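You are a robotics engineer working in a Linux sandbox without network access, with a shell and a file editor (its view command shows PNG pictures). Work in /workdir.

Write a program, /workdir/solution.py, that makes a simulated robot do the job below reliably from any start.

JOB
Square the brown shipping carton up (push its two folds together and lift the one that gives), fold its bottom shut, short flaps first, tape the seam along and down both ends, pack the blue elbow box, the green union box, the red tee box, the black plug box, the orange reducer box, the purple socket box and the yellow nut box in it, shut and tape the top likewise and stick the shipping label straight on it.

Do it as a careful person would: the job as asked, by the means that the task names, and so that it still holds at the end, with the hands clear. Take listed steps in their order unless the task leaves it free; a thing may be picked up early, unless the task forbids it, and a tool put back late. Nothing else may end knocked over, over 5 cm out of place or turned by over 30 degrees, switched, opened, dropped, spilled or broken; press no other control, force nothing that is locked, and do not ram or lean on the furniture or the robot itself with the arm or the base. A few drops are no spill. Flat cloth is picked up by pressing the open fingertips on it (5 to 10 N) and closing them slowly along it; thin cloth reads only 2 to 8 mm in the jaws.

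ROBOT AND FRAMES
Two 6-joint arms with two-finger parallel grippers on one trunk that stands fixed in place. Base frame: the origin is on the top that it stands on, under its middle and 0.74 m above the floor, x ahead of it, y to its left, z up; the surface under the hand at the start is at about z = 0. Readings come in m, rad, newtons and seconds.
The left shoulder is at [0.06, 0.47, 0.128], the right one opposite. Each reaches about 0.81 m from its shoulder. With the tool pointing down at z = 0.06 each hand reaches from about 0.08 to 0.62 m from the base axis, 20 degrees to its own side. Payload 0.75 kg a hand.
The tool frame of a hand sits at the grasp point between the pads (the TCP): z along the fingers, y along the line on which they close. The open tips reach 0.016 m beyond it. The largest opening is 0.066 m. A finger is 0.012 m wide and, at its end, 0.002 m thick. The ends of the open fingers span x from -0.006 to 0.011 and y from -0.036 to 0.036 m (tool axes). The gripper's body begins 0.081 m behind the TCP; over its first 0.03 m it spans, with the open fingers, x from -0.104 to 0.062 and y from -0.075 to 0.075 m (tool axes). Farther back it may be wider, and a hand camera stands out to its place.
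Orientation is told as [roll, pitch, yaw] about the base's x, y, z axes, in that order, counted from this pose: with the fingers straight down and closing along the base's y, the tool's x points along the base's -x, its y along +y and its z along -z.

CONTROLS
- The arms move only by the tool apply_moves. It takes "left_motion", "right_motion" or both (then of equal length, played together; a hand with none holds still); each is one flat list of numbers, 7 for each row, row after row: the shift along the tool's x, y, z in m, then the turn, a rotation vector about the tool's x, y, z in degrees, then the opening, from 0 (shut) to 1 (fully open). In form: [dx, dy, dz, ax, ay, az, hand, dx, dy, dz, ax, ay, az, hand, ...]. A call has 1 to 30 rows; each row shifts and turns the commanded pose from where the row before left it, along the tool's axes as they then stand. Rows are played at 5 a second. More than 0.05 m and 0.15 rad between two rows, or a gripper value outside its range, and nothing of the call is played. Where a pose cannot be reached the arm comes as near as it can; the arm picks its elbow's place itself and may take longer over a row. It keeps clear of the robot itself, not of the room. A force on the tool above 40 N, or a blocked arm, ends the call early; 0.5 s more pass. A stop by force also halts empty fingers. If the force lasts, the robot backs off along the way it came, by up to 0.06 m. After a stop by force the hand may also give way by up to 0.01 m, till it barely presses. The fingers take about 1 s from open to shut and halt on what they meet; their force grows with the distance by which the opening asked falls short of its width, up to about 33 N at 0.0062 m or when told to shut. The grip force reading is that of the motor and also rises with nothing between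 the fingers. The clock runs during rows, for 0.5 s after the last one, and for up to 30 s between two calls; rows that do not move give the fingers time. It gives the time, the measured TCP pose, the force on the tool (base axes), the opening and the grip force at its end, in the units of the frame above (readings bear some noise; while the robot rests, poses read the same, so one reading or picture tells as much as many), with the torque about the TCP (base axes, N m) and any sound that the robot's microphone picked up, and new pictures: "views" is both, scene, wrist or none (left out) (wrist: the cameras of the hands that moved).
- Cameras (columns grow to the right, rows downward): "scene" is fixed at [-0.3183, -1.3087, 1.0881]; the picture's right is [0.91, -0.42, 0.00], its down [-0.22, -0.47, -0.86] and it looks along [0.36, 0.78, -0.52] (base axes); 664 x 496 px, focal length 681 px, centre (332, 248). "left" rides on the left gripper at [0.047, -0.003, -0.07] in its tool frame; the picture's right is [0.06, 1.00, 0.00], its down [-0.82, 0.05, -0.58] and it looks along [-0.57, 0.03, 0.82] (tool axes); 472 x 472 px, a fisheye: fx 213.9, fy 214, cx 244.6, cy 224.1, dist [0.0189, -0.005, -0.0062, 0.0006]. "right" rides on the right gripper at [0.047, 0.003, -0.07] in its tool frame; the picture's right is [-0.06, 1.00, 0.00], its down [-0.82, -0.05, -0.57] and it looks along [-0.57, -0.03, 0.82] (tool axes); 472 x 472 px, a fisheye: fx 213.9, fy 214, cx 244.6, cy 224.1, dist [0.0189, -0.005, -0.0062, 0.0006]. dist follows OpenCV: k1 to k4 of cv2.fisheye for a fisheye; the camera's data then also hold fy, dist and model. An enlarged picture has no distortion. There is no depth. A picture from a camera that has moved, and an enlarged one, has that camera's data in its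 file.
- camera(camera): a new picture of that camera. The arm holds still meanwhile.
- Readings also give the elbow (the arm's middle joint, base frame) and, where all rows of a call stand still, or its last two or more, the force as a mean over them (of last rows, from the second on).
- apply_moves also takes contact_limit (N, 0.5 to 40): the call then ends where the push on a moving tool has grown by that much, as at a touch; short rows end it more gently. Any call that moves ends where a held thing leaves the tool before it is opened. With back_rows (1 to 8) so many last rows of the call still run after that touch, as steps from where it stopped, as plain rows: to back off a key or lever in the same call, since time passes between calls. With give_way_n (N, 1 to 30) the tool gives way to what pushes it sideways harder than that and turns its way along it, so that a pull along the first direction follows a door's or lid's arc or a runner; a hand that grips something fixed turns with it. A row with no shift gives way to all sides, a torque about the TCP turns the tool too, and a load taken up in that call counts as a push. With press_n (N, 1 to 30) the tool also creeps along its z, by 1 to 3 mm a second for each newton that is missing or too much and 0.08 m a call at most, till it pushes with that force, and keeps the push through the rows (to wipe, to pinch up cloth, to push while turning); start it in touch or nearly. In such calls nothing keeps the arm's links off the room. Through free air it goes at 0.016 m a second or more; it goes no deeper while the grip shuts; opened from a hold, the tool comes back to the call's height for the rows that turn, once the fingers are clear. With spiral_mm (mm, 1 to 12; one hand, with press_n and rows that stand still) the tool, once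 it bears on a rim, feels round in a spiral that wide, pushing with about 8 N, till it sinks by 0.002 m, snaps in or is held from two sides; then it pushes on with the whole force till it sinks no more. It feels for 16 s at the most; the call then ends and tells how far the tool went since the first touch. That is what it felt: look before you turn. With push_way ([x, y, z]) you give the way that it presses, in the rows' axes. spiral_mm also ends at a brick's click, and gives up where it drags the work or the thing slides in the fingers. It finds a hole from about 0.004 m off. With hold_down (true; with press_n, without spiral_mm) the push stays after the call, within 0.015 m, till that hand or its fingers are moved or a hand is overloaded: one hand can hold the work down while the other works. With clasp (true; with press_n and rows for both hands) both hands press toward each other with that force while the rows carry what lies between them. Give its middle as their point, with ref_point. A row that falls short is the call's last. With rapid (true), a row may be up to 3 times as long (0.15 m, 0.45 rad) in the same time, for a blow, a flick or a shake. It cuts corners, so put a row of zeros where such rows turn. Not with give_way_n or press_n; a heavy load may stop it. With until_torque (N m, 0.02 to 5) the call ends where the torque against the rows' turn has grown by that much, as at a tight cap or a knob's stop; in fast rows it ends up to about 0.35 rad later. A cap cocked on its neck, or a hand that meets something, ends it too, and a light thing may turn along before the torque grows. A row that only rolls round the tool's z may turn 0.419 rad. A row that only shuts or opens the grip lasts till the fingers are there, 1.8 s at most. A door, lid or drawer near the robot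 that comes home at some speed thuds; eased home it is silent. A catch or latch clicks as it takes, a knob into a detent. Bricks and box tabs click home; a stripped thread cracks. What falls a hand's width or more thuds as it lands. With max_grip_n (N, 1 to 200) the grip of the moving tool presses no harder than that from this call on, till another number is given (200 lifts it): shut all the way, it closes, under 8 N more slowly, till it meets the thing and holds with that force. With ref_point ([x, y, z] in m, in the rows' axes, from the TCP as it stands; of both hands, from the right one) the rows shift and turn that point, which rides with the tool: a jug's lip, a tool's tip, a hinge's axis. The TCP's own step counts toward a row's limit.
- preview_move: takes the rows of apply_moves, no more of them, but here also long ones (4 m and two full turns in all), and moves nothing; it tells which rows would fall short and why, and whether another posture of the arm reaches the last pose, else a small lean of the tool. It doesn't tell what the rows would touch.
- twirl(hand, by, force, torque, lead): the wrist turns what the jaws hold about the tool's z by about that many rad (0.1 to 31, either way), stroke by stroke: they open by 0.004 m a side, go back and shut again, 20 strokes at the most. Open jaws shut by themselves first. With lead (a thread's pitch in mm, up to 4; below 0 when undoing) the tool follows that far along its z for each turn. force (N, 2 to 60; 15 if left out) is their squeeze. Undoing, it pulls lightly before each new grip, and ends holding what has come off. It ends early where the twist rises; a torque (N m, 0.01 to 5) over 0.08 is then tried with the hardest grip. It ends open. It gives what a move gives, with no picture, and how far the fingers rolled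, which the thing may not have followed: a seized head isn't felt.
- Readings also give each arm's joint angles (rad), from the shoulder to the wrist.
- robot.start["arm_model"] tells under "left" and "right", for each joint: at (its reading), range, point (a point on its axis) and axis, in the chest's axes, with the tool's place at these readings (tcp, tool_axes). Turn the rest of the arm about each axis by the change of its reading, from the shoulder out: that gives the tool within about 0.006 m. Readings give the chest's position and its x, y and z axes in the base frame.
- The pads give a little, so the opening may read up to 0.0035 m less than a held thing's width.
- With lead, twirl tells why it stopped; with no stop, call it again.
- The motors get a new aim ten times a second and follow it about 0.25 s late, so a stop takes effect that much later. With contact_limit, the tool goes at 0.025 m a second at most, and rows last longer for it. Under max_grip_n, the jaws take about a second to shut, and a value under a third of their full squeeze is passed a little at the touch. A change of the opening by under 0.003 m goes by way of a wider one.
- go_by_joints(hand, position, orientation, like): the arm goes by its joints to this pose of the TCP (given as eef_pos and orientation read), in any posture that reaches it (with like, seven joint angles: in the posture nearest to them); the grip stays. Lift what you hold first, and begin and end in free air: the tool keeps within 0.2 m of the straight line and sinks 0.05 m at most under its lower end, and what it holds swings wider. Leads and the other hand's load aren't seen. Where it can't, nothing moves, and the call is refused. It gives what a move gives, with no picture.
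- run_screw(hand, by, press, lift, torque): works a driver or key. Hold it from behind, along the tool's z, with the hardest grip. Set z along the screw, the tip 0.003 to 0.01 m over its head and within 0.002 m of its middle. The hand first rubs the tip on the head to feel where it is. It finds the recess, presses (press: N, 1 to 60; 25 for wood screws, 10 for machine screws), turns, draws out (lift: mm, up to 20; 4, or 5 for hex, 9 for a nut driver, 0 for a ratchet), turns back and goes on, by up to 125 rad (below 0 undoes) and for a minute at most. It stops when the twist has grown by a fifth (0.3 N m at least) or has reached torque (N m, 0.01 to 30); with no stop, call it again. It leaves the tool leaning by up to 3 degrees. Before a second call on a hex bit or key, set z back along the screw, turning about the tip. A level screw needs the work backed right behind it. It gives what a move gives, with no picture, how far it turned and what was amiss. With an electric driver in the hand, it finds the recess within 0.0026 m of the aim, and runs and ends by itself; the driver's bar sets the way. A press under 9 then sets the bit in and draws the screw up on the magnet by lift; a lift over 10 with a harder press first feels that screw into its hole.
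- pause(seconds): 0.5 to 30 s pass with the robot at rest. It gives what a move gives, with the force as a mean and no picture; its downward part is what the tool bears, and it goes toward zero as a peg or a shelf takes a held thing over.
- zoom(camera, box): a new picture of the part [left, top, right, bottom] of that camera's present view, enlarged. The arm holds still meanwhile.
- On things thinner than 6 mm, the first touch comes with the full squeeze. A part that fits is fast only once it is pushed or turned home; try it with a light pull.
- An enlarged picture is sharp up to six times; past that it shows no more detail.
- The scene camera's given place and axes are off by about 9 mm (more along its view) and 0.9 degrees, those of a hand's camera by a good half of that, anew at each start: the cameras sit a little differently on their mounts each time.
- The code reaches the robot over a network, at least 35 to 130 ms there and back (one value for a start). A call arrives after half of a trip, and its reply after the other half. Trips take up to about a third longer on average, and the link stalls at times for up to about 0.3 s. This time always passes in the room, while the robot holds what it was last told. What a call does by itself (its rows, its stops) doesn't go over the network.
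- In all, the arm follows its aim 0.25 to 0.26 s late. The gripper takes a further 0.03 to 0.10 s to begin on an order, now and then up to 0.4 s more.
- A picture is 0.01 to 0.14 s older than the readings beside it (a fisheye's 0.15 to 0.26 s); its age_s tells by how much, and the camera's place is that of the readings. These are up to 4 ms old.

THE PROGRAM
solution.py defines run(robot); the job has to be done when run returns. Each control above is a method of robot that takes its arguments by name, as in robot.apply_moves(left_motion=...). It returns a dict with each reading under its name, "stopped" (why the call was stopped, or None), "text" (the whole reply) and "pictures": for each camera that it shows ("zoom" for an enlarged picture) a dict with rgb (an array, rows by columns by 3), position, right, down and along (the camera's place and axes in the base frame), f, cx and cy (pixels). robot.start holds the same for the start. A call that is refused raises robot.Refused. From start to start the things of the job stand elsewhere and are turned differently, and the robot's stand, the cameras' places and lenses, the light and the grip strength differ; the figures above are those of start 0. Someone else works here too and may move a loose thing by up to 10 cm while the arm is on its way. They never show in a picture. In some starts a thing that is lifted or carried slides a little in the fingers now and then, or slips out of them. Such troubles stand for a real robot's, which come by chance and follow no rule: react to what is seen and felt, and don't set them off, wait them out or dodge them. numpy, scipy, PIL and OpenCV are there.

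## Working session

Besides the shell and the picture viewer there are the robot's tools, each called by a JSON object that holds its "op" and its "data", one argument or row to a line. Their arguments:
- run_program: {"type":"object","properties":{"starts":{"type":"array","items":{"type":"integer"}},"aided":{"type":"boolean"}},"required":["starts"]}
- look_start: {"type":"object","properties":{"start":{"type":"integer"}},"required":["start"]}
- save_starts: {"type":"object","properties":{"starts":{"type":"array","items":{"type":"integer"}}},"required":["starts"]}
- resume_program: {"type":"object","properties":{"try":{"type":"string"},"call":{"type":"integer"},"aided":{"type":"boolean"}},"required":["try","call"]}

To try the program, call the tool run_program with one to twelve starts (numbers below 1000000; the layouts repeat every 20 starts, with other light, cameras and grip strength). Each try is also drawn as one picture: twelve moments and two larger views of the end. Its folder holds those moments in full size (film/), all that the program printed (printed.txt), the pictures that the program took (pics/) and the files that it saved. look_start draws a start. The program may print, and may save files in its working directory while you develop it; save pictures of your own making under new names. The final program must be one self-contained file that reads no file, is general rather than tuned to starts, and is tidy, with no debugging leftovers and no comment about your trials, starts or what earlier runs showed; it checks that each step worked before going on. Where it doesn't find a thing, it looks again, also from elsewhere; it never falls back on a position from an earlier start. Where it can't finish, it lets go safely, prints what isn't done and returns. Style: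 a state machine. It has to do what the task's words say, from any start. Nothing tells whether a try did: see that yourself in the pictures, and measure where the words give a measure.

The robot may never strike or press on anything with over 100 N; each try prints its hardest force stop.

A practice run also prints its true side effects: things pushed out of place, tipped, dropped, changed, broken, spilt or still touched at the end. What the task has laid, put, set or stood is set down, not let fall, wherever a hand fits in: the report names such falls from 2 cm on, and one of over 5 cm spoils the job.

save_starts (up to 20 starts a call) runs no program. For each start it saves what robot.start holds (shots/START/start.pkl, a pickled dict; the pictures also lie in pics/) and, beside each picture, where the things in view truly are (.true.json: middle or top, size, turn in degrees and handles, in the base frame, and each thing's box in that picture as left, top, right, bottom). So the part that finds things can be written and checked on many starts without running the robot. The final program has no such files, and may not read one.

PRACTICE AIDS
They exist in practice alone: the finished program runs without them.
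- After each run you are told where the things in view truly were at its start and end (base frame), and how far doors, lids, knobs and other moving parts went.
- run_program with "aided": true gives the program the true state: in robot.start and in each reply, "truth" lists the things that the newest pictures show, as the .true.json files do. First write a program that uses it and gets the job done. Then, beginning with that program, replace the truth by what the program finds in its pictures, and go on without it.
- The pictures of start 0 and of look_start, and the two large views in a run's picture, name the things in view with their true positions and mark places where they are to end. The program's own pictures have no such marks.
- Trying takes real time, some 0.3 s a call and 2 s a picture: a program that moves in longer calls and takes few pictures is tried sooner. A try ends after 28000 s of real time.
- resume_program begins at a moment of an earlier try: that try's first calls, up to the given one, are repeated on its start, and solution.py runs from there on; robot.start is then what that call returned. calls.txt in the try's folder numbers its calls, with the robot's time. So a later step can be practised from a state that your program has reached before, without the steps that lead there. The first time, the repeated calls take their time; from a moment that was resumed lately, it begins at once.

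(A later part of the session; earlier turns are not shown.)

```bash
cd /workdir; wc -l src/*.py; cat src/n_turning.py
```

```text
   114 src/a_geometry.py
   117 src/b_arm.py
   188 src/c_things.py
   170 src/d_belief.py
   404 src/e_view.py
   420 src/f_arms.py
   233 src/g_eyes.py
   187 src/h_handwork.py
    83 src/i_survey.py
   224 src/j_boxes.py
   240 src/k_squaring.py
   212 src/l_flaps.py
   207 src/m_tape.py
   121 src/n_turning.py
    61 src/o_packing.py
   105 src/p_label.py
   207 src/y_job.py
   196 src/z_dev.py
  3489 total
# ---------------------------------------------------------------- moving the carton between both hands

CARTON_PARTS = [("carton", part) for part in range(12)]
WORK_PLACE, TURNING_PLACE = np.array([0.33, -0.025, -52]), np.array([0.31, -0.04, 0.23])
CLASP_BELOW, SQUEEZE = 0.011, 0.01


class Turning(Taping):
    def clasping(self, hand, flip, slant, steep, way):
        """The open fingertips press on both end walls and carry the carton to its place, rolling it over on the way."""
        state, goal = self.belief["carton"], self.goal_place
        first, azimuth = state[:3] - CLASP_BELOW * Z * (-1 if self.upright() else 1), state[3] / DEG
        last = np.r_[goal[:2], ON_BOTTOM + CLASP_BELOW if way else first[2]]

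        def at(middle, azimuth, pitch=steep, roll=0.0, gap=-SQUEEZE):
            site = Site(np.r_[middle, azimuth * DEG], hand)
            R = rot(heading(azimuth) * slant * DEG) @ site.axes(0, pitch, roll * SIDE[hand] + 180 * flip)
            return tip_pose(site.point(-END - CARD / 2 - gap - 0.006 * np.sin(pitch * DEG), 0, 0), R, FULL_OPENING)

        def toward(low, azimuth, t, share, roll):
            return at(low + t * (TURNING_PLACE - low), azimuth + t * (-85 - azimuth), share * steep, roll)

        swing, turned = ((0, 1), (0.3, 1), (0.6, 1), (1, 0.9), (1, 0.45)), 180 * way
        if way:
            carry = ([toward(first + 0.09 * Z, azimuth, t, share, 0) for t, share in swing]
                     + [at(TURNING_PLACE, -85, 0, way * roll) for roll in range(0, 181, 20)]
                     + [toward(last + 0.075 * Z, goal[2], t, share, turned) for t, share in swing[::-1]])
        else:
            carry = [at(first + t * (last - first) + 0.008 * Z, azimuth + t * wrap(goal[2] - azimuth, 360)) for t in (0, 0.5, 1)]
        return {"hover": [at(first + 0.05 * Z, azimuth, gap=0.035)], "meet": [at(first, azimuth, gap=0.02)],
                "squeeze": [at(first, azimuth)], "carry": carry, "down": [at(last - 0.004 * Z, goal[2], roll=turned)],
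                "leave": [at(last, goal[2], roll=turned, gap=0.018), at(last + 0.07 * Z, goal[2], roll=turned, gap=0.035)]}

    @staticmethod
    def clasps(way):
        return dict.fromkeys(HANDS, [(abs(slant) / 200 + (steep - 44) / 25, flip, slant, steep, way) for flip in (0, 1)
                                     for slant in (0, 20, -20, 35, -35, 50, -50) for steep in (44, 52)])

    def carry_carton(self, ways):
        """Bring the carton to its place: rolled over by one of the ways (1, -1), or as it stands (0)."""
        belief = self.belief
        ignore = CARTON_PARTS + self.packed
        variants = self.easiest(self.clasping, [self.clasps(way) for way in ways], ignore)
        script = self.prepare("carton", self.clasping, variants, ignore)
        script.run("meet", step=0.016, slack=0.012)
        script.run("squeeze", step=0.008)
        before = belief["carton"].copy()
        after = standing_carton(self.goal_place, True, skew=np.pi - before[SKEW])
        if ways == (0,):
            after[2], after[SKEW:] = before[2], before[SKEW:]
        belief.set("carton", after, np.r_[carton_noise(0.008, 4, 1.5, [1.5] * 4, 0.2, 0.001), np.full(4, 0.01)])
        self.eyes.doubts = [before]
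        for name in set(self.packed) & set(belief.things()):
            p, R = belief.pose(name)
            moved = turn(2, after[3] - before[3])
            belief.set(name, as_state(after[:3] + moved @ (p - before[:3]), moved @ R), JUST_FOUND)
        script.run("carry", step=0.016)
        script.run("down", "leave", step=0.012)
        self.inspect("carton")

    def upright(self):
        return bool(self.belief["carton"][2] < (ON_BOTTOM + ON_FLAPS) / 2)

    def ease(self, job, place, upright):
        """The planner's score for folding or taping with the carton at a place; -1 if it cannot be done there."""
        belief = self.belief
        with belief.supposing():
            if job == "fold":
                steps = [(self.creasing, self.CREASES, (0, 0), SHORT_FLAPS), (self.straddling, self.STRADDLES, (0, CREASED), UPPER_FLAPS)]
            else:
                steps = [(self.stroking, self.STROKES, (SPRUNG_BACK, TUCKED), UPPER_FLAPS)]
                belief["gun"][:], belief.holder["gun"] = GUN_HELD, "right"
            scores = []
            for maker, variants, folds, flaps in steps:
                belief["carton"][:] = standing_carton(place, upright, *folds)
                scores.append(self.score(maker, variants, [*flaps, *BOXES], ["carton"]))
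            return min(scores)

    def ease_of_carrying(self, place, ways):
        """The planner's score for carrying the carton to a place by one of the ways; with none, for taking it up there."""
        self.goal_place = place
        with self.belief.supposing():
            if not ways:
                self.belief["carton"][:] = standing_carton(place, False)
            ignore = CARTON_PARTS + (self.packed if ways else list(BOXES))
            return max(self.score(self.clasping, self.clasps(way), ignore) for way in ways or (0,))

    def choose_place(self, jobs, upright, ways=(), wanted=0.75):
        """Find where the carton stands free and suits the first of the jobs, and the others too if possible."""
        obstacles = self.obstacles() + self.belief.solids([n for n in BOXES if ways and n not in self.packed])
        outline = np.vstack([rim(2 * END, 2 * HALF, z) for z in (0.01, 0.06)]
                            + [rim(2 * END, 2 * HALF + 2 * FLAP - 0.02, 0.11)] * upright)
        ranked = []
        for place in map(np.array, itertools.product(np.arange(0.29, 0.38, 0.02), np.arange(-0.06, 0.11, 0.02), range(-74, -33, 4))):
            gap = gaps_to(placed(outline, place), obstacles).min()
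            if gap > 0.01:
                ranked.append((0.1 * norm((place - WORK_PLACE) / [0.04, 0.05, 10]) + 25 * max(0, 0.03 - gap), place))
        best = np.inf, None
        for cost, place in sorted(ranked, key=lambda r: r[0])[:200]:
            for weight, job in zip((3, 1), jobs):
                if cost < best[0]:
                    cost += weight * max(0, wanted - self.ease(job, place, upright))
            if cost < best[0]:
                carrying = self.ease_of_carrying(place, ways)
                cost += 12 if carrying == -1 else 2 * max(0, 0.4 - carrying)
            best = min(best, (cost, place), key=lambda r: r[0])
        if best[0] > 12:
            raise Trouble("there is no room to work on the carton")
        self.goal_place = best[1]

    def suit_carton_to(self, *jobs):
        """Shift the carton if the first of the jobs is hard to do where it stands, or has proved so."""
        place, upright = place_of(self.belief["carton"]), self.upright()
        ease = self.ease(jobs[0], place, upright)
        if ease < 0.35 or self.cramped:
            self.choose_place(jobs[:1] if self.cramped else jobs, upright, (0,), 0.95 if self.cramped else 0.75)
            if self.cramped or self.ease(jobs[0], self.goal_place, upright) > ease + 0.15:
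                self.cramped = False
                self.carry_carton((0,))
```

```bash
cd /workdir; cat src/h_handwork.py
```

```text
# ---------------------------------------------------------------- what all the skills share

BENCH_MIDDLE = np.array([0.3, 0.0, 0.0])


def vantage(target, azimuth, pitch, distance, roll=0.0, opening=FULL_OPENING):
    """The pose from which a hand's camera sees a point just clear of the fingers."""
    sight = heading(azimuth, pitch)
    R = rot(sight * roll * DEG) @ frame(sight, heading(azimuth + 90)) @ turn(1, 15 * DEG)
    return Pose(target - distance * sight - R @ CAMERA_AT["left"], R, opening)


def rolled(R, flip):
    return R @ HALF_ROLL if flip else R


class Script:
    """Named stages of poses for one or both hands."""

    def __init__(self, arms, stages, variants):
        self.arms, self.stages, self.variants = arms, stages, variants

    def run(self, *names, step=0.012, slack=None, must=True):
        """Play stages; slack is how far a hand may be held back at the end of each before it counts as jammed."""
        for name in names:
            paths = {h: stages[name] for h, stages in self.stages.items() if stages.get(name)}
            self.arms.follow(step=step, must=must, **paths)
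            for h in paths:
                if slack and norm(self.arms.held_back(h)) > slack:
                    self.arms.learn_from_jam(h)
                    raise Trouble(f"the {h} hand jammed at '{name}'")


class Handwork:
    def __init__(self, robot):
        self.robot, self.belief = robot, Belief()
        self.arms = Arms(robot, self.belief)
        self.eyes = Eyes(robot, self.arms)

    def open_to(self, openings):
        changed = {h: opening for h, opening in openings.items()
                   if abs(opening - self.arms.opening[h]) > 0.001 and not self.belief.held_by(h)}
        if changed:
            self.arms.grip(**changed)

    def go(self, choices):
        """Travel to the first poses of the choices. An idle arm that is in the way steps aside."""
        self.open_to({h: choice.option[1][0].opening for h, choice in choices.items()})
        pace = 0.6 if "gun" in self.belief.holder or "label" in self.belief.holder else 1.0
        goals = {h: choice.start for h, choice in choices.items()}
        for h, choice in choices.items():
            if OTHER[h] not in choices:
                room = Room(self.arms, h)
                if ball_gaps(room.balls(choice.postures, choice.openings), room.other).min() < 0.05:
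                    self.rest(OTHER[h])
        try:
            self.arms.travel(pace, **goals)
        except NoPath:
            self.rest(*HANDS)
            self.arms.travel(pace, **goals)

    def rest(self, *hands):
        """Bring hands out of the way, each over its own side of the bench."""
        for h in hands:
            spots = [(0.01 * k, [Pose(np.array([x, y * SIDE[h], z]), turn(1, -lean * DEG) @ FINGERS_DOWN, self.arms.opening[h])])
                     for k, (z, x, y, lean) in enumerate(itertools.product((0.24, 0.3), (0.36, 0.3), (0.42, 0.36), (20, 45)))]
            choice = self.arms.choose({h: spots}, other=False)[h]
            self.arms.travel(0.6 if self.belief.held_by(h) else 1.0, **{h: choice.start})

    def face(self, target, hands, attempt=0, distance=0.3, pitch=45):
        """Turn hand cameras on a point, from another side at each attempt."""
        options = {}
        for h in hands:
            bearing = azimuth_of(target - SHOULDER[h]) + (0, 30, -30, 55)[attempt % 4] * SIDE[h]
            options[h] = [(abs(aside) / 200 + abs(steeper) / 150 + abs(share - 1),
                           [vantage(target, bearing + aside, min(88, pitch + steeper), share * distance)])
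                          for aside in (0, -25, 25, -55, 55) for steeper in (0, 15, -15, 35) for share in (1, 0.8, 1.2)]
        self.go(self.arms.choose(options, other=False))

    def glance(self, name, hands, guesses=()):
        """Look at a thing from where the hands are, and with the scene camera."""
        radius = 0.24 if name in ("carton", "gun") else 0.14
        views = [self.eyes.look(h) for h in hands] + [self.eyes.close_up(self.belief.pose(name)[0], radius)]
        return self.eyes.study(views, guesses=guesses)

    def inspect(self, name, hands=HANDS, guesses=(), pitch=45):
        """Step back and look a thing over; if it does not show, look from elsewhere."""
        for attempt in range(4):
            target = self.belief.pose(name)[0]
            self.face(target + 0.3 * target[2] * Z, hands, attempt, pitch=pitch)
            match = self.glance(name, hands, guesses)
            if match.confirms(name):
                return match
            self.eyes.tumbled.add(name)
            if name != "carton" and attempt and self.search(name):
                return self.glance(name, hands)
        raise Trouble(f"the {name} is not to be seen")

    def search(self, name):
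        """Look the whole bench over for a thing."""
        spots = [np.array([x, y, 0.0]) for y in (0.38, 0.15, -0.2, -0.42) for x in (0.08, 0.25, 0.48)]
        usual = self.belief.pose(name)[0] if name in self.belief else np.array([0.3, 0.35 if name in BOXES else -0.3, 0])
        if self.seen(name, "scene"):
            return True
        for spot in sorted(spots, key=lambda spot: norm(spot - usual)):
            hand = "left" if spot[1] > 0 else "right"
            hand = OTHER[hand] if self.belief.held_by(hand) else hand
            try:
                self.face(spot, [hand], pitch=60)
            except Trouble:
                continue
            if self.seen(name, hand):
                return True
        return False

    def seen(self, name, camera):
        views = [self.eyes.look(camera)]
        return self.eyes.seek(name, views) and self.eyes.study(views).confirms(name)

    def options(self, maker, variants):
        """Options for Arms.choose from a maker of stages; the two hands' stages are padded to equal length."""
        made = {h: [(cost, maker(h, *variant), variant) for cost, *variant in variants[h]] for h in variants}
        samples = [made[h][0][1] for h in made]
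        lengths = {name: max(len(stages.get(name, ())) for stages in samples) for name in max(samples, key=len)}

        def flatten(stages):
            poses = []
            for name, length in lengths.items():
                poses += stages.get(name, [])
                poses += poses[-1:] * (length - len(stages.get(name, ())))
            return poses

        return {h: [(cost, flatten(stages), variant) for cost, stages, variant in made[h]] for h in made}

    def score(self, maker, variants, ignore=(), touch=()):
        """How well the best of the variants suits the arms; -1 if none does."""
        try:
            return min(choice.score for choice in self.arms.choose(self.options(maker, variants), ignore, touch, False).values())
        except Trouble:
            return -1

    def easiest(self, maker, alternatives, ignore=(), touch=()):
        return max(alternatives, key=lambda variants: self.score(maker, variants, ignore, touch))

    def script(self, maker, variants):
        return Script(self.arms, {h: maker(h, *variant) for h, variant in variants.items()}, variants)

    def prepare(self, name, maker, variants, ignore=(), touch=None):
        """Choose how the hands work on a thing, go to the first poses, and aim anew after a last look.

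        The maker gives a hand's stages for a variant; variants lists (cost, *variant) for each hand.
        """
        for _ in range(4):
            choices = self.arms.choose(self.options(maker, variants), ignore, touch or [name], other=False)
            self.go(choices)
            self.glance(name, list(variants))
            if name in self.eyes.unsure:
                self.inspect(name, list(variants))
                continue
            script = self.script(maker, {h: choice.option[2] for h, choice in choices.items()})
            if all(steps_between(choice.option[1][0], script.stages[h]["hover"][0], 0.02, 8 * DEG) == 1
                   for h, choice in choices.items()):
                return script
        raise Trouble(f"the {name} does not stay in one place")

    def withdraw(self, hand, distance=0.07):
        """Draw a hand back from whatever it is at, by the first way that the arm can go."""
        pose = self.arms.pose(hand)
        back = -pose.R[:, 2]
        ways = (Z, back + 0.7 * Z) if self.belief.held_by(hand) else (back + 0.7 * Z, Z, back)
        for share, way in itertools.product((1, 0.5), ways):
            try:
                return self.arms.follow(must=False, **{hand: [Pose(pose.p + share * distance * unit(way))]})
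            except Trouble:
                continue
        return False

    def bear_down(self, hands, depth, least=0.012):
        """Lower fingertips that are near a surface until their aim lies this deep in it."""
        for _ in range(4):
            lacking = {h: depth - self.arms.held_back(h)[2] for h in hands}
            if max(abs(value) for value in lacking.values()) < 0.0013:
                return
            self.arms.follow(step=0.004, **{h: [Pose(self.arms.pose(h).p - np.clip(value, -least, least) * Z)]
                                            for h, value in lacking.items()})
```

```bash
cd /workdir; cat src/f_arms.py
```

```text
# ---------------------------------------------------------------- moving the arms

Pose = collections.namedtuple("Pose", "p R opening", defaults=(None, None, None))
TIP_AT = np.array([0.003, 0, TIP])
GUN_FLATNESS = 0.48  # carried flatter than this, the gun twists out of true by its own weight


def tip_pose(point, R, opening=None):
    """The pose that brings the middle of the fingertips to a point."""
    return Pose(point - R @ TIP_AT, R, opening)


def between(a, b, t):
    return Pose(a.p + t * (b.p - a.p), a.R @ rot(t * rotvec(a.R.T @ b.R)), b.opening)


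def steps_between(a, b, step, angle):
    return max(1, int(np.ceil(max(norm(b.p - a.p) / step, norm(rotvec(a.R.T @ b.R)) / angle) - 1e-6)))


def joint_leg(a, b, step):
    """Postures from a to b; where the wrist straightens, it alone moves, since its roll is not defined there."""
    corners = [a, b]
    if a[4] * b[4] < 0:
        straight, bend = a + (b - a) * a[4] / (a[4] - b[4]), np.eye(6)[4] * np.sign(a[4])
        corners = [a, straight + min(0.2, abs(a[4])) * bend, straight - min(0.2, abs(b[4])) * bend, b]
    parts = [np.linspace(u, v, int(np.abs((v - u) * [2, 2, 1.7, 0.9, 1, 0.7]).max() / step) + 2)[1:]
             for u, v in zip(corners, corners[1:])]
    return np.vstack(parts)


class Room:
    """What one arm has to keep clear of."""

    def __init__(self, arms, hand, ignore=(), touch=(), other=True):
        """Things, or (thing, part) pairs, can be ignored; those to touch concern all but the fingers and their load."""
        belief, self.hand = arms.belief, hand
        self.opening = max(arms.opening[hand], arms.width(hand))
        self.carried, self.base = arms.carried(hand), belief.base(hand)
        solids, self.touched = ARM_BASE[hand] + ARM_BASE[OTHER[hand]] + POLE + arms.keep_out, []
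        for name in belief.things():
            if name not in belief.holder and name not in ignore:
                own = [solid for i, solid in enumerate(belief.solids([name])) if (name, i) not in ignore]
                self.touched += range(len(solids), len(solids) + len(own)) if name in touch else []
                solids = solids + own
        self.halves = np.array([solid.half for solid, _, _ in solids])
        self.axes = np.hstack([R for _, R, _ in solids])
        self.origins = np.concatenate([p @ R for _, R, p in solids])
        self.walls, self.guard, self.has_gun = arms.walls, arms.guard, belief.held_by(hand) == "gun"
        self.other = arms.balls(OTHER[hand])[None] if other else None

    def balls(self, q, opening=None):
        balls = arm_balls(self.hand, q, self.opening if opening is None else opening, self.carried)
        balls[..., :3] = balls[..., :3] @ self.base[0].T + self.base[1]
        return balls

    def guard_gaps(self, balls):
        """The robot will not bring a hand into a cylinder round its own shoulder."""
        balls = balls[:, UPPER_BALLS:LOAD.start]
        away = balls[..., :3] - SHOULDER[self.hand]
        outside = np.stack([np.linalg.norm(away[..., :2], axis=2) - self.guard, away[..., 2]], axis=2)
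        return (distance_outside(outside) - balls[..., 3]).min(axis=1)

    def gaps(self, q, opening=None, on_bench=False):
        """The least free space round the arm in each of an array of true postures."""
        balls = self.balls(q, opening)
        centres, radii = balls[..., :3], balls[..., 3]
        outside = np.abs(centres @ self.axes - self.origins).reshape(*radii.shape, -1, 3) - self.halves
        gaps = distance_outside(outside) - radii[..., None]
        gaps[:, :UPPER_BALLS, :len(ARM_BASE[self.hand])] = 1
        gaps[:, :, :2 * len(ARM_BASE[self.hand]) + len(POLE)] -= 0.008
        gaps[:, FINGERS, self.touched] = gaps[:, LOAD, self.touched] = 1
        above = centres[..., 2] - radii
        if on_bench:
            above[:, FINGERS] = above[:, LOAD] = 1
        least = [gaps.min(axis=(1, 2)), above.min(axis=1),
                 ((self.walls - centres[..., :2]).min(axis=2) - radii).min(axis=1),
                 ball_gaps(balls[:, :ARM_BALLS - 2], balls[:, ARM_BALLS:]), self.guard_gaps(balls)]
        if self.has_gun and not on_bench:
            flatness = np.abs(unit(centres[:, -1] - centres[:, -2])[:, 2])
            least.append(0.022 + 0.15 * (GUN_FLATNESS - flatness))
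        if self.other is not None:
            least.append(ball_gaps(balls, self.other))
        return np.min(least, axis=0)

    def route(self, start, goal, rng):
        """Corners of a clear path in joint space (a two-sided random tree, then shortened), or None."""
        end_gaps = self.gaps(np.array([start, goal]))

        def clear(a, b):
            q = joint_leg(a, b, 0.07)
            needed = np.minimum.reduce([np.full(len(q), 0.022)] + [
                gap - 0.002 + 0.03 * np.abs(q - end).max(axis=1) for end, gap in zip((start, goal), end_gaps)])
            return all((self.gaps(q[k::3]) >= needed[k::3]).all() for k in range(min(3, len(q))))

        def branch(tree, k):
            return (branch(tree, tree[k][1]) if k else []) + [tree[k][0]]

        def nearest(tree, q):
            return int(np.argmin([np.abs(node - q).sum() for node, _ in tree]))

        if clear(start, goal):
            return [start, goal]
        trees = [[(start, 0)], [(goal, 0)]]
        for k in range(700):
            tree, far = trees[k % 2], trees[1 - k % 2]
            aim = start + (goal - start) * rng.random() + rng.normal(size=6) * [0.5, 0.4, 0.4, 0.7, 0.7, 0.9] * (0.6 + k / 250)
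            parent = nearest(tree, aim)
            stride = aim - tree[parent][0]
            q = tree[parent][0] + stride * min(1, rng.choice([0.25, 0.6, 1.5]) / np.abs(stride).max())
            if joint_margin(q) < 0.08 or q[2] < 0.35 or abs(q[4]) < 0.2 or not clear(tree[parent][0], q):
                continue
            tree.append((q, parent))
            joint = nearest(far, q)
            if clear(q, far[joint][0]):
                path = branch(tree, len(tree) - 1) + branch(far, joint)[::-1]
                return self.shorten(path[::-1] if k % 2 else path, clear)
        return None

    @staticmethod
    def shorten(path, clear):
        short, i = [path[0]], 0
        while i < len(path) - 1:
            i = next(j for j in range(len(path) - 1, i, -1) if j == i + 1 or clear(path[i], path[j]))
            short.append(path[i])
        for _ in range(2):
            for i in range(1, len(short) - 1):
                q = (2 * short[i] + short[i - 1] + short[i + 1]) / 4
                if abs(q[4]) > 0.2 and clear(short[i - 1], q) and clear(q, short[i + 1]):
                    short[i] = q
        return short


Choice = collections.namedtuple("Choice", "score start postures openings option")


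class Arms:
    """Moves the true hands: the reading errors and the joints' lag are allowed for."""

    def __init__(self, robot, belief):
        self.robot, self.belief, self.reply = robot, belief, robot.start
        self.rng = np.random.default_rng(0)
        self.walls, self.guard, self.keep_out = np.array([0.665, 0.585]), 0.115, []
        self.opening = {h: min(FULL_OPENING, self.reply[h + "_width"]) for h in HANDS}
        self.command, self.aim, self.way, self.adrift = {}, {}, {}, set()
        self.heard, self.held_width = "", {}
        self.take(self.reply)
        for h in HANDS:
            self.start_from_reading(h)

    def take(self, reply):
        self.reply = {k: v for k, v in reply.items() if k != "pictures"}
        self.heard += reply.get("text") or ""
        for h in HANDS:
            joints = read_joints(reply, h)
            exact = inverse(h, *read_pose(reply, h), joints)
            self.belief.note_posture(h, joints if exact is None or np.abs(exact - joints).max() > 0.02 else exact)
            self.belief.set(h + " fingers", [max(0, reply[h + "_width"])], [0.0003])

    def settle(self, hand, picture):
        """A hand camera's picture tells where the arm has come to rest."""
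        R = frame(picture["along"], np.array(picture["down"], float)) @ CAMERA_AXES[hand].T
        q = inverse(hand, np.array(picture["position"]) - R @ CAMERA_AT[hand], R, self.belief.read[hand])
        if q is not None and np.abs(q - self.belief.read[hand]).max() < 0.2:
            self.belief.note_posture(hand, q)

    def start_from_reading(self, hand):
        self.command[hand] = read_pose(self.reply, hand)
        self.aim[hand], self.way[hand] = self.belief.read[hand].copy(), np.zeros(6)
        self.adrift.add(hand)

    def width(self, hand):
        return self.reply[hand + "_width"]

    def posture(self, hand):
        """The true posture that an arm aims at."""
        return self.aim[hand] + self.belief.joint_error(hand, self.aim[hand])

    def pose_of(self, hand, q):
        p, R = forward(hand, q)
        base_R, base_p = self.belief.base(hand)
        return Pose(base_R @ p + base_p, base_R @ R, self.opening[hand])

    def pose(self, hand):
        return self.pose_of(hand, self.posture(hand))

    def held_back(self, hand):
        """Where the TCP is less where it aims: a few millimetres in free air, more against something."""
        return forward(hand, self.belief.read[hand])[0] - forward(hand, self.aim[hand])[0]

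    def postures_for(self, hand, pose):
        base_R, base_p = self.belief.base(hand)
        return postures(hand, (pose.p - base_p) @ base_R, base_R.T @ pose.R)

    def solve(self, hand, pose, near):
        q = min(self.postures_for(hand, pose), key=lambda q: np.abs(q - near).sum(), default=None)
        return None if q is None or np.abs(q - near).max() > 1.6 else q

    def carried(self, hand):
        """Balls round what a hand holds, in its tool frame."""
        balls = []
        for name, holder in self.belief.holder.items():
            if holder == hand and name in CARRIED_BALLS:
                state, own = self.belief[name], CARRIED_BALLS[name]
                balls.append(np.column_stack([state[:3] + own[:, :3] @ attitude(state).T, own[:, 3]]))
        return balls

    def balls(self, hand):
        balls = arm_balls(hand, self.belief.true_joints(hand), self.width(hand), self.carried(hand))[0]
        base_R, base_p = self.belief.base(hand)
        balls[:, :3] = balls[:, :3] @ base_R.T + base_p
        return balls

    def limit_margin(self, hand, q):
        """Room to the joints' limits and to a stretched elbow, whose friction under load would read as a large force."""
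        q = np.atleast_2d(q) - self.belief[hand][OFFSET]
        elbow = 0.65 * (q[:, 2].min() - 0.92) if self.belief.held_by(hand) == "gun" else q[:, 2].min() - 0.3
        return min(joint_margin(q).min(), elbow)

    def rate(self, hand, options, room, least=0.001):
        """All usable ways to play one of the options (cost, poses, ...), the best first."""
        choices, here = [], self.posture(hand)
        for option in options:
            cost, poses = option[:2]
            openings = np.array([pose.opening or 0.0 for pose in poses])
            if self.belief.held_by(hand):
                openings = np.maximum(openings, self.width(hand))
            for start in self.postures_for(hand, poses[0]):
                path = [start]
                for pose in poses[1:]:
                    path.append(self.solve(hand, pose, path[-1]))
                    if path[-1] is None:
                        break
                else:
                    path = np.array(path)
                    margin = min(self.limit_margin(hand, path), np.abs(path[:, 4]).min() - 0.06)
                    gap = room.gaps(path, openings, on_bench=True).min() if margin > 0.03 else -1
                    if gap > least:
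                        score = min(margin / 0.2, gap / 0.02, 1) - cost - 0.01 * np.abs(start - here).sum()
                        choices.append(Choice(score, start, path, openings, option))
        return sorted(choices, key=lambda choice: -choice.score)

    def choose(self, options, ignore=(), touch=(), other=True):
        """The best choice for each hand that has options; two hands' poses are paired off and must stay apart."""
        rooms = {h: Room(self, h, ignore, touch, other=other and len(options) == 1) for h in options}
        choices = {}
        for h in options:
            choices[h] = self.rate(h, options[h], rooms[h])[:10]
            if not choices[h]:
                raise NoWay(f"the {h} arm has no way to do this")
        if len(options) == 1:
            return {h: choices[h][0] for h in options}
        pairs, solid = [], slice(LOAD.start if "label" in self.belief.holder else None)
        for pair in itertools.product(*(choices[h] for h in HANDS)):
            gap = ball_gaps(*(rooms[h].balls(c.postures, c.openings)[:, solid] for h, c in zip(HANDS, pair))).min()
            if gap > 0:
                scores = [c.score for c in pair]
                pairs.append((min(scores) + 0.3 * max(scores) + 0.6 * min(1, gap / 0.015), pair))
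        if not pairs:
            raise NoWay("the arms have no way to do this together")
        return dict(zip(HANDS, max(pairs, key=lambda scored: scored[0])[1]))

    def play(self, plans, **options):
        """Run rows of (true posture, opening) for one or both hands. Tells whether they ran to their end."""
        count = max(len(plan) for plan in plans.values())
        rows, ways = [], {h: self.way[h] for h in plans}
        last = {h: (Pose(*self.command[h]), self.aim[h]) for h in plans}
        for k in range(count):
            row = {}
            for h, plan in plans.items():
                q, opening = plan[min(k, len(plan) - 1)]
                aim = q - self.belief.joint_error(h, q - self.belief[h][OFFSET])
                ways[h] = np.clip(ways[h] + (aim - last[h][1]) / 0.002, -1, 1)
                lag = joint_lag(gravity_torques(h, aim, self.belief.load[h]), ways[h])
                row[h] = Pose(*forward(h, aim - lag), opening), aim, ways[h]
            parts = max(steps_between(last[h][0], row[h][0], 0.047, 0.145) for h in plans)
            rows += [{h: (between(last[h][0], row[h][0], i / parts), *row[h][1:]) for h in plans}
                     for i in range(1, parts + 1)]
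            last = row
        for first in range(0, len(rows), 30):
            motions = {h + "_motion": [] for h in plans}
            for row in rows[first:first + 30]:
                for h, (pose, self.aim[h], self.way[h]) in row.items():
                    p, R = self.command[h]
                    numbers = np.r_[(pose.p - p) @ R, rotvec(R.T @ pose.R) / DEG, np.clip(pose.opening / FULL_OPENING, 0, 1)]
                    motions[h + "_motion"] += np.round(numbers, 7).tolist()
                    self.command[h], self.opening[h] = pose[:2], pose.opening
            self.take(self.robot.apply_moves(views="none", **motions, **options))
            astray = [h for h in plans if norm(self.held_back(h)) > 0.06
                      or np.abs(self.belief.read[h] - self.aim[h]).max() > 0.6]
            if self.reply["stopped"] or astray:
                for h in HANDS if self.reply["stopped"] else plans:
                    self.start_from_reading(h)
                self.check_loads()
                return False
        self.check_loads()
        return True

    def hold(self, name, hand, spread):
        self.belief.take_up(name, hand, spread)
        self.held_width[hand] = self.width(hand)

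    def check_loads(self):
        for h in HANDS:
            name = self.belief.held_by(h)
            if name and self.width(h) < self.held_width[h] - 0.012:
                raise Slipped(name)

    def follow(self, step=0.02, must=True, **paths):
        """Move on straight lines through true poses; both hands' lists are played stage by stage together."""
        now = {h: self.pose(h) for h in paths}
        near = {h: self.posture(h) for h in paths}
        plans = {h: [] for h in paths}
        for stage in itertools.zip_longest(*paths.values(), fillvalue=Pose()):
            goals = {h: Pose(*(old if new is None else new for old, new in zip(now[h], pose)))
                     for h, pose in zip(paths, stage)}
            count = max(steps_between(now[h], goals[h], step, 0.04 + 3.5 * step) for h in paths)
            for h in paths:
                for i in range(1, count + 1):
                    pose = between(now[h], goals[h], i / count)
                    near[h] = self.solve(h, pose, near[h])
                    if near[h] is None or joint_margin(near[h] - self.belief[h][OFFSET]) < 0.012:
                        raise Trouble(f"the {h} arm cannot follow the path")
                    plans[h].append((near[h], pose.opening))
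            now = goals
        done = self.play(plans)
        if must and not done:
            raise Trouble("a move was stopped: " + str(self.reply["stopped"]))
        return done

    def learn_from_jam(self, hand):
        """A hand that falls short next to its own shoulder has to stay farther from it."""
        room = Room(self, hand)
        gap = room.guard_gaps(room.balls(self.posture(hand)))[0]
        if gap < 0.015:
            self.guard += max(gap, 0) + 0.004

    def grip(self, **openings):
        self.play({h: [(self.posture(h), opening)] * 2 for h, opening in openings.items()})

    def pause(self, seconds):
        self.take(self.robot.pause(seconds=seconds))

    def regain(self, hand):
        """After a stop the robot's own aim is not known exactly; this sets it anew."""
        q = self.aim[hand]
        p, R = forward(hand, q - joint_lag(gravity_torques(hand, q, self.belief.load[hand]), np.zeros(6)))
        state = as_state(p, R @ FINGERS_DOWN)
        like = np.insert(q * ([-1, 1, 1, -1, 1, -1] if hand == "left" else 1), 2, 0)
        try:
            self.take(self.robot.go_by_joints(hand=hand, position=p.tolist(), orientation=state[[4, 5, 3]].tolist(),
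                                              like=like.tolist()))
        except self.robot.Refused:
            return
        self.command[hand] = p, R
        self.adrift.discard(hand)
        if self.reply["stopped"]:
            self.start_from_reading(hand)

    def rows_along(self, hand, path, pace):
        dense = np.vstack([path[:1]] + [joint_leg(a, b, 0.02) for a, b in zip(path, path[1:])])
        elbow, _, tcp, frames = links(hand, dense)
        turned = np.linalg.norm(np.diff(frames[5], axis=0), axis=(1, 2)) / np.sqrt(2)
        effort = np.max([np.linalg.norm(np.diff(tcp, axis=0), axis=1) / 0.04, turned / 0.135,
                         np.abs(np.diff(dense, axis=0)).max(axis=1) / 0.19], axis=0) / pace
        clock = np.r_[0, np.cumsum(effort)]
        count = int(clock[-1]) + 2
        speed = np.minimum(1, np.minimum(np.arange(count), np.arange(count)[::-1]) * 0.6 + 0.5)
        times = np.cumsum(speed) / speed.sum() * clock[-1]
        return np.column_stack([np.interp(times, clock, column) for column in dense.T])

    def travel(self, pace=1.0, ignore=(), **goals):
        """Bring one or both arms to true postures by planned paths that touch nothing."""
        for attempt in range(3):
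            for h in goals:
                if h in self.adrift and Room(self, h, ignore).gaps(self.posture(h))[0] > 0.012:
                    self.regain(h)
            if all(self.run_plan(plan) for plan in self.plan(goals, pace, ignore)):
                short = [h for h in goals if norm(self.held_back(h)) > 0.012 + 0.03 * self.belief.load[h]]
                if not short:
                    return
                for h in short:
                    self.start_from_reading(h)
        raise Trouble("an arm did not arrive")

    def run_plan(self, plan):
        """Play rows of postures. Arms that meet something go back a little the way they came."""
        plan = {h: np.vstack([self.posture(h), rows]) for h, rows in plan.items()}
        done = self.play({h: [(q, self.opening[h]) for q in rows[1:]] for h, rows in plan.items()})
        stopped = self.reply["stopped"]
        if stopped:
            reached = {h: np.abs(rows - self.posture(h)).sum(axis=1).argmin() for h, rows in plan.items()}
            self.play({h: [(q, self.opening[h]) for q in plan[h][:max(k, 1)][::-1][:4]] for h, k in reached.items()})
            if "upper arm" in stopped:
                self.walls[1] -= 0.01
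            raise Trouble("an arm met something on its way")
        return done

    def plan(self, goals, pace, ignore):
        """Rows for the arms in turn, or for both at once where they stay well apart."""
        for order in itertools.permutations(goals):
            plans, rooms = {}, {}
            for h in order:
                rooms[h] = Room(self, h, ignore)
                if plans:
                    rooms[h].other = rooms[OTHER[h]].balls(goals[OTHER[h]])
                path = rooms[h].route(self.posture(h), goals[h], self.rng)
                if path is None:
                    break
                plans[h] = self.rows_along(h, np.array(path), pace)
            else:
                if len(plans) == 2:
                    k = np.arange(max(len(rows) for rows in plans.values()))
                    gaps = ball_gaps(*(rooms[h].balls(plans[h][np.minimum(k, len(plans[h]) - 1)]) for h in HANDS))
                    if gaps.min() >= min(0.04, gaps[0], gaps[-1]):
                        return [plans]
                return [{h: plans[h]} for h in order]
        raise NoPath("no clear path")
```

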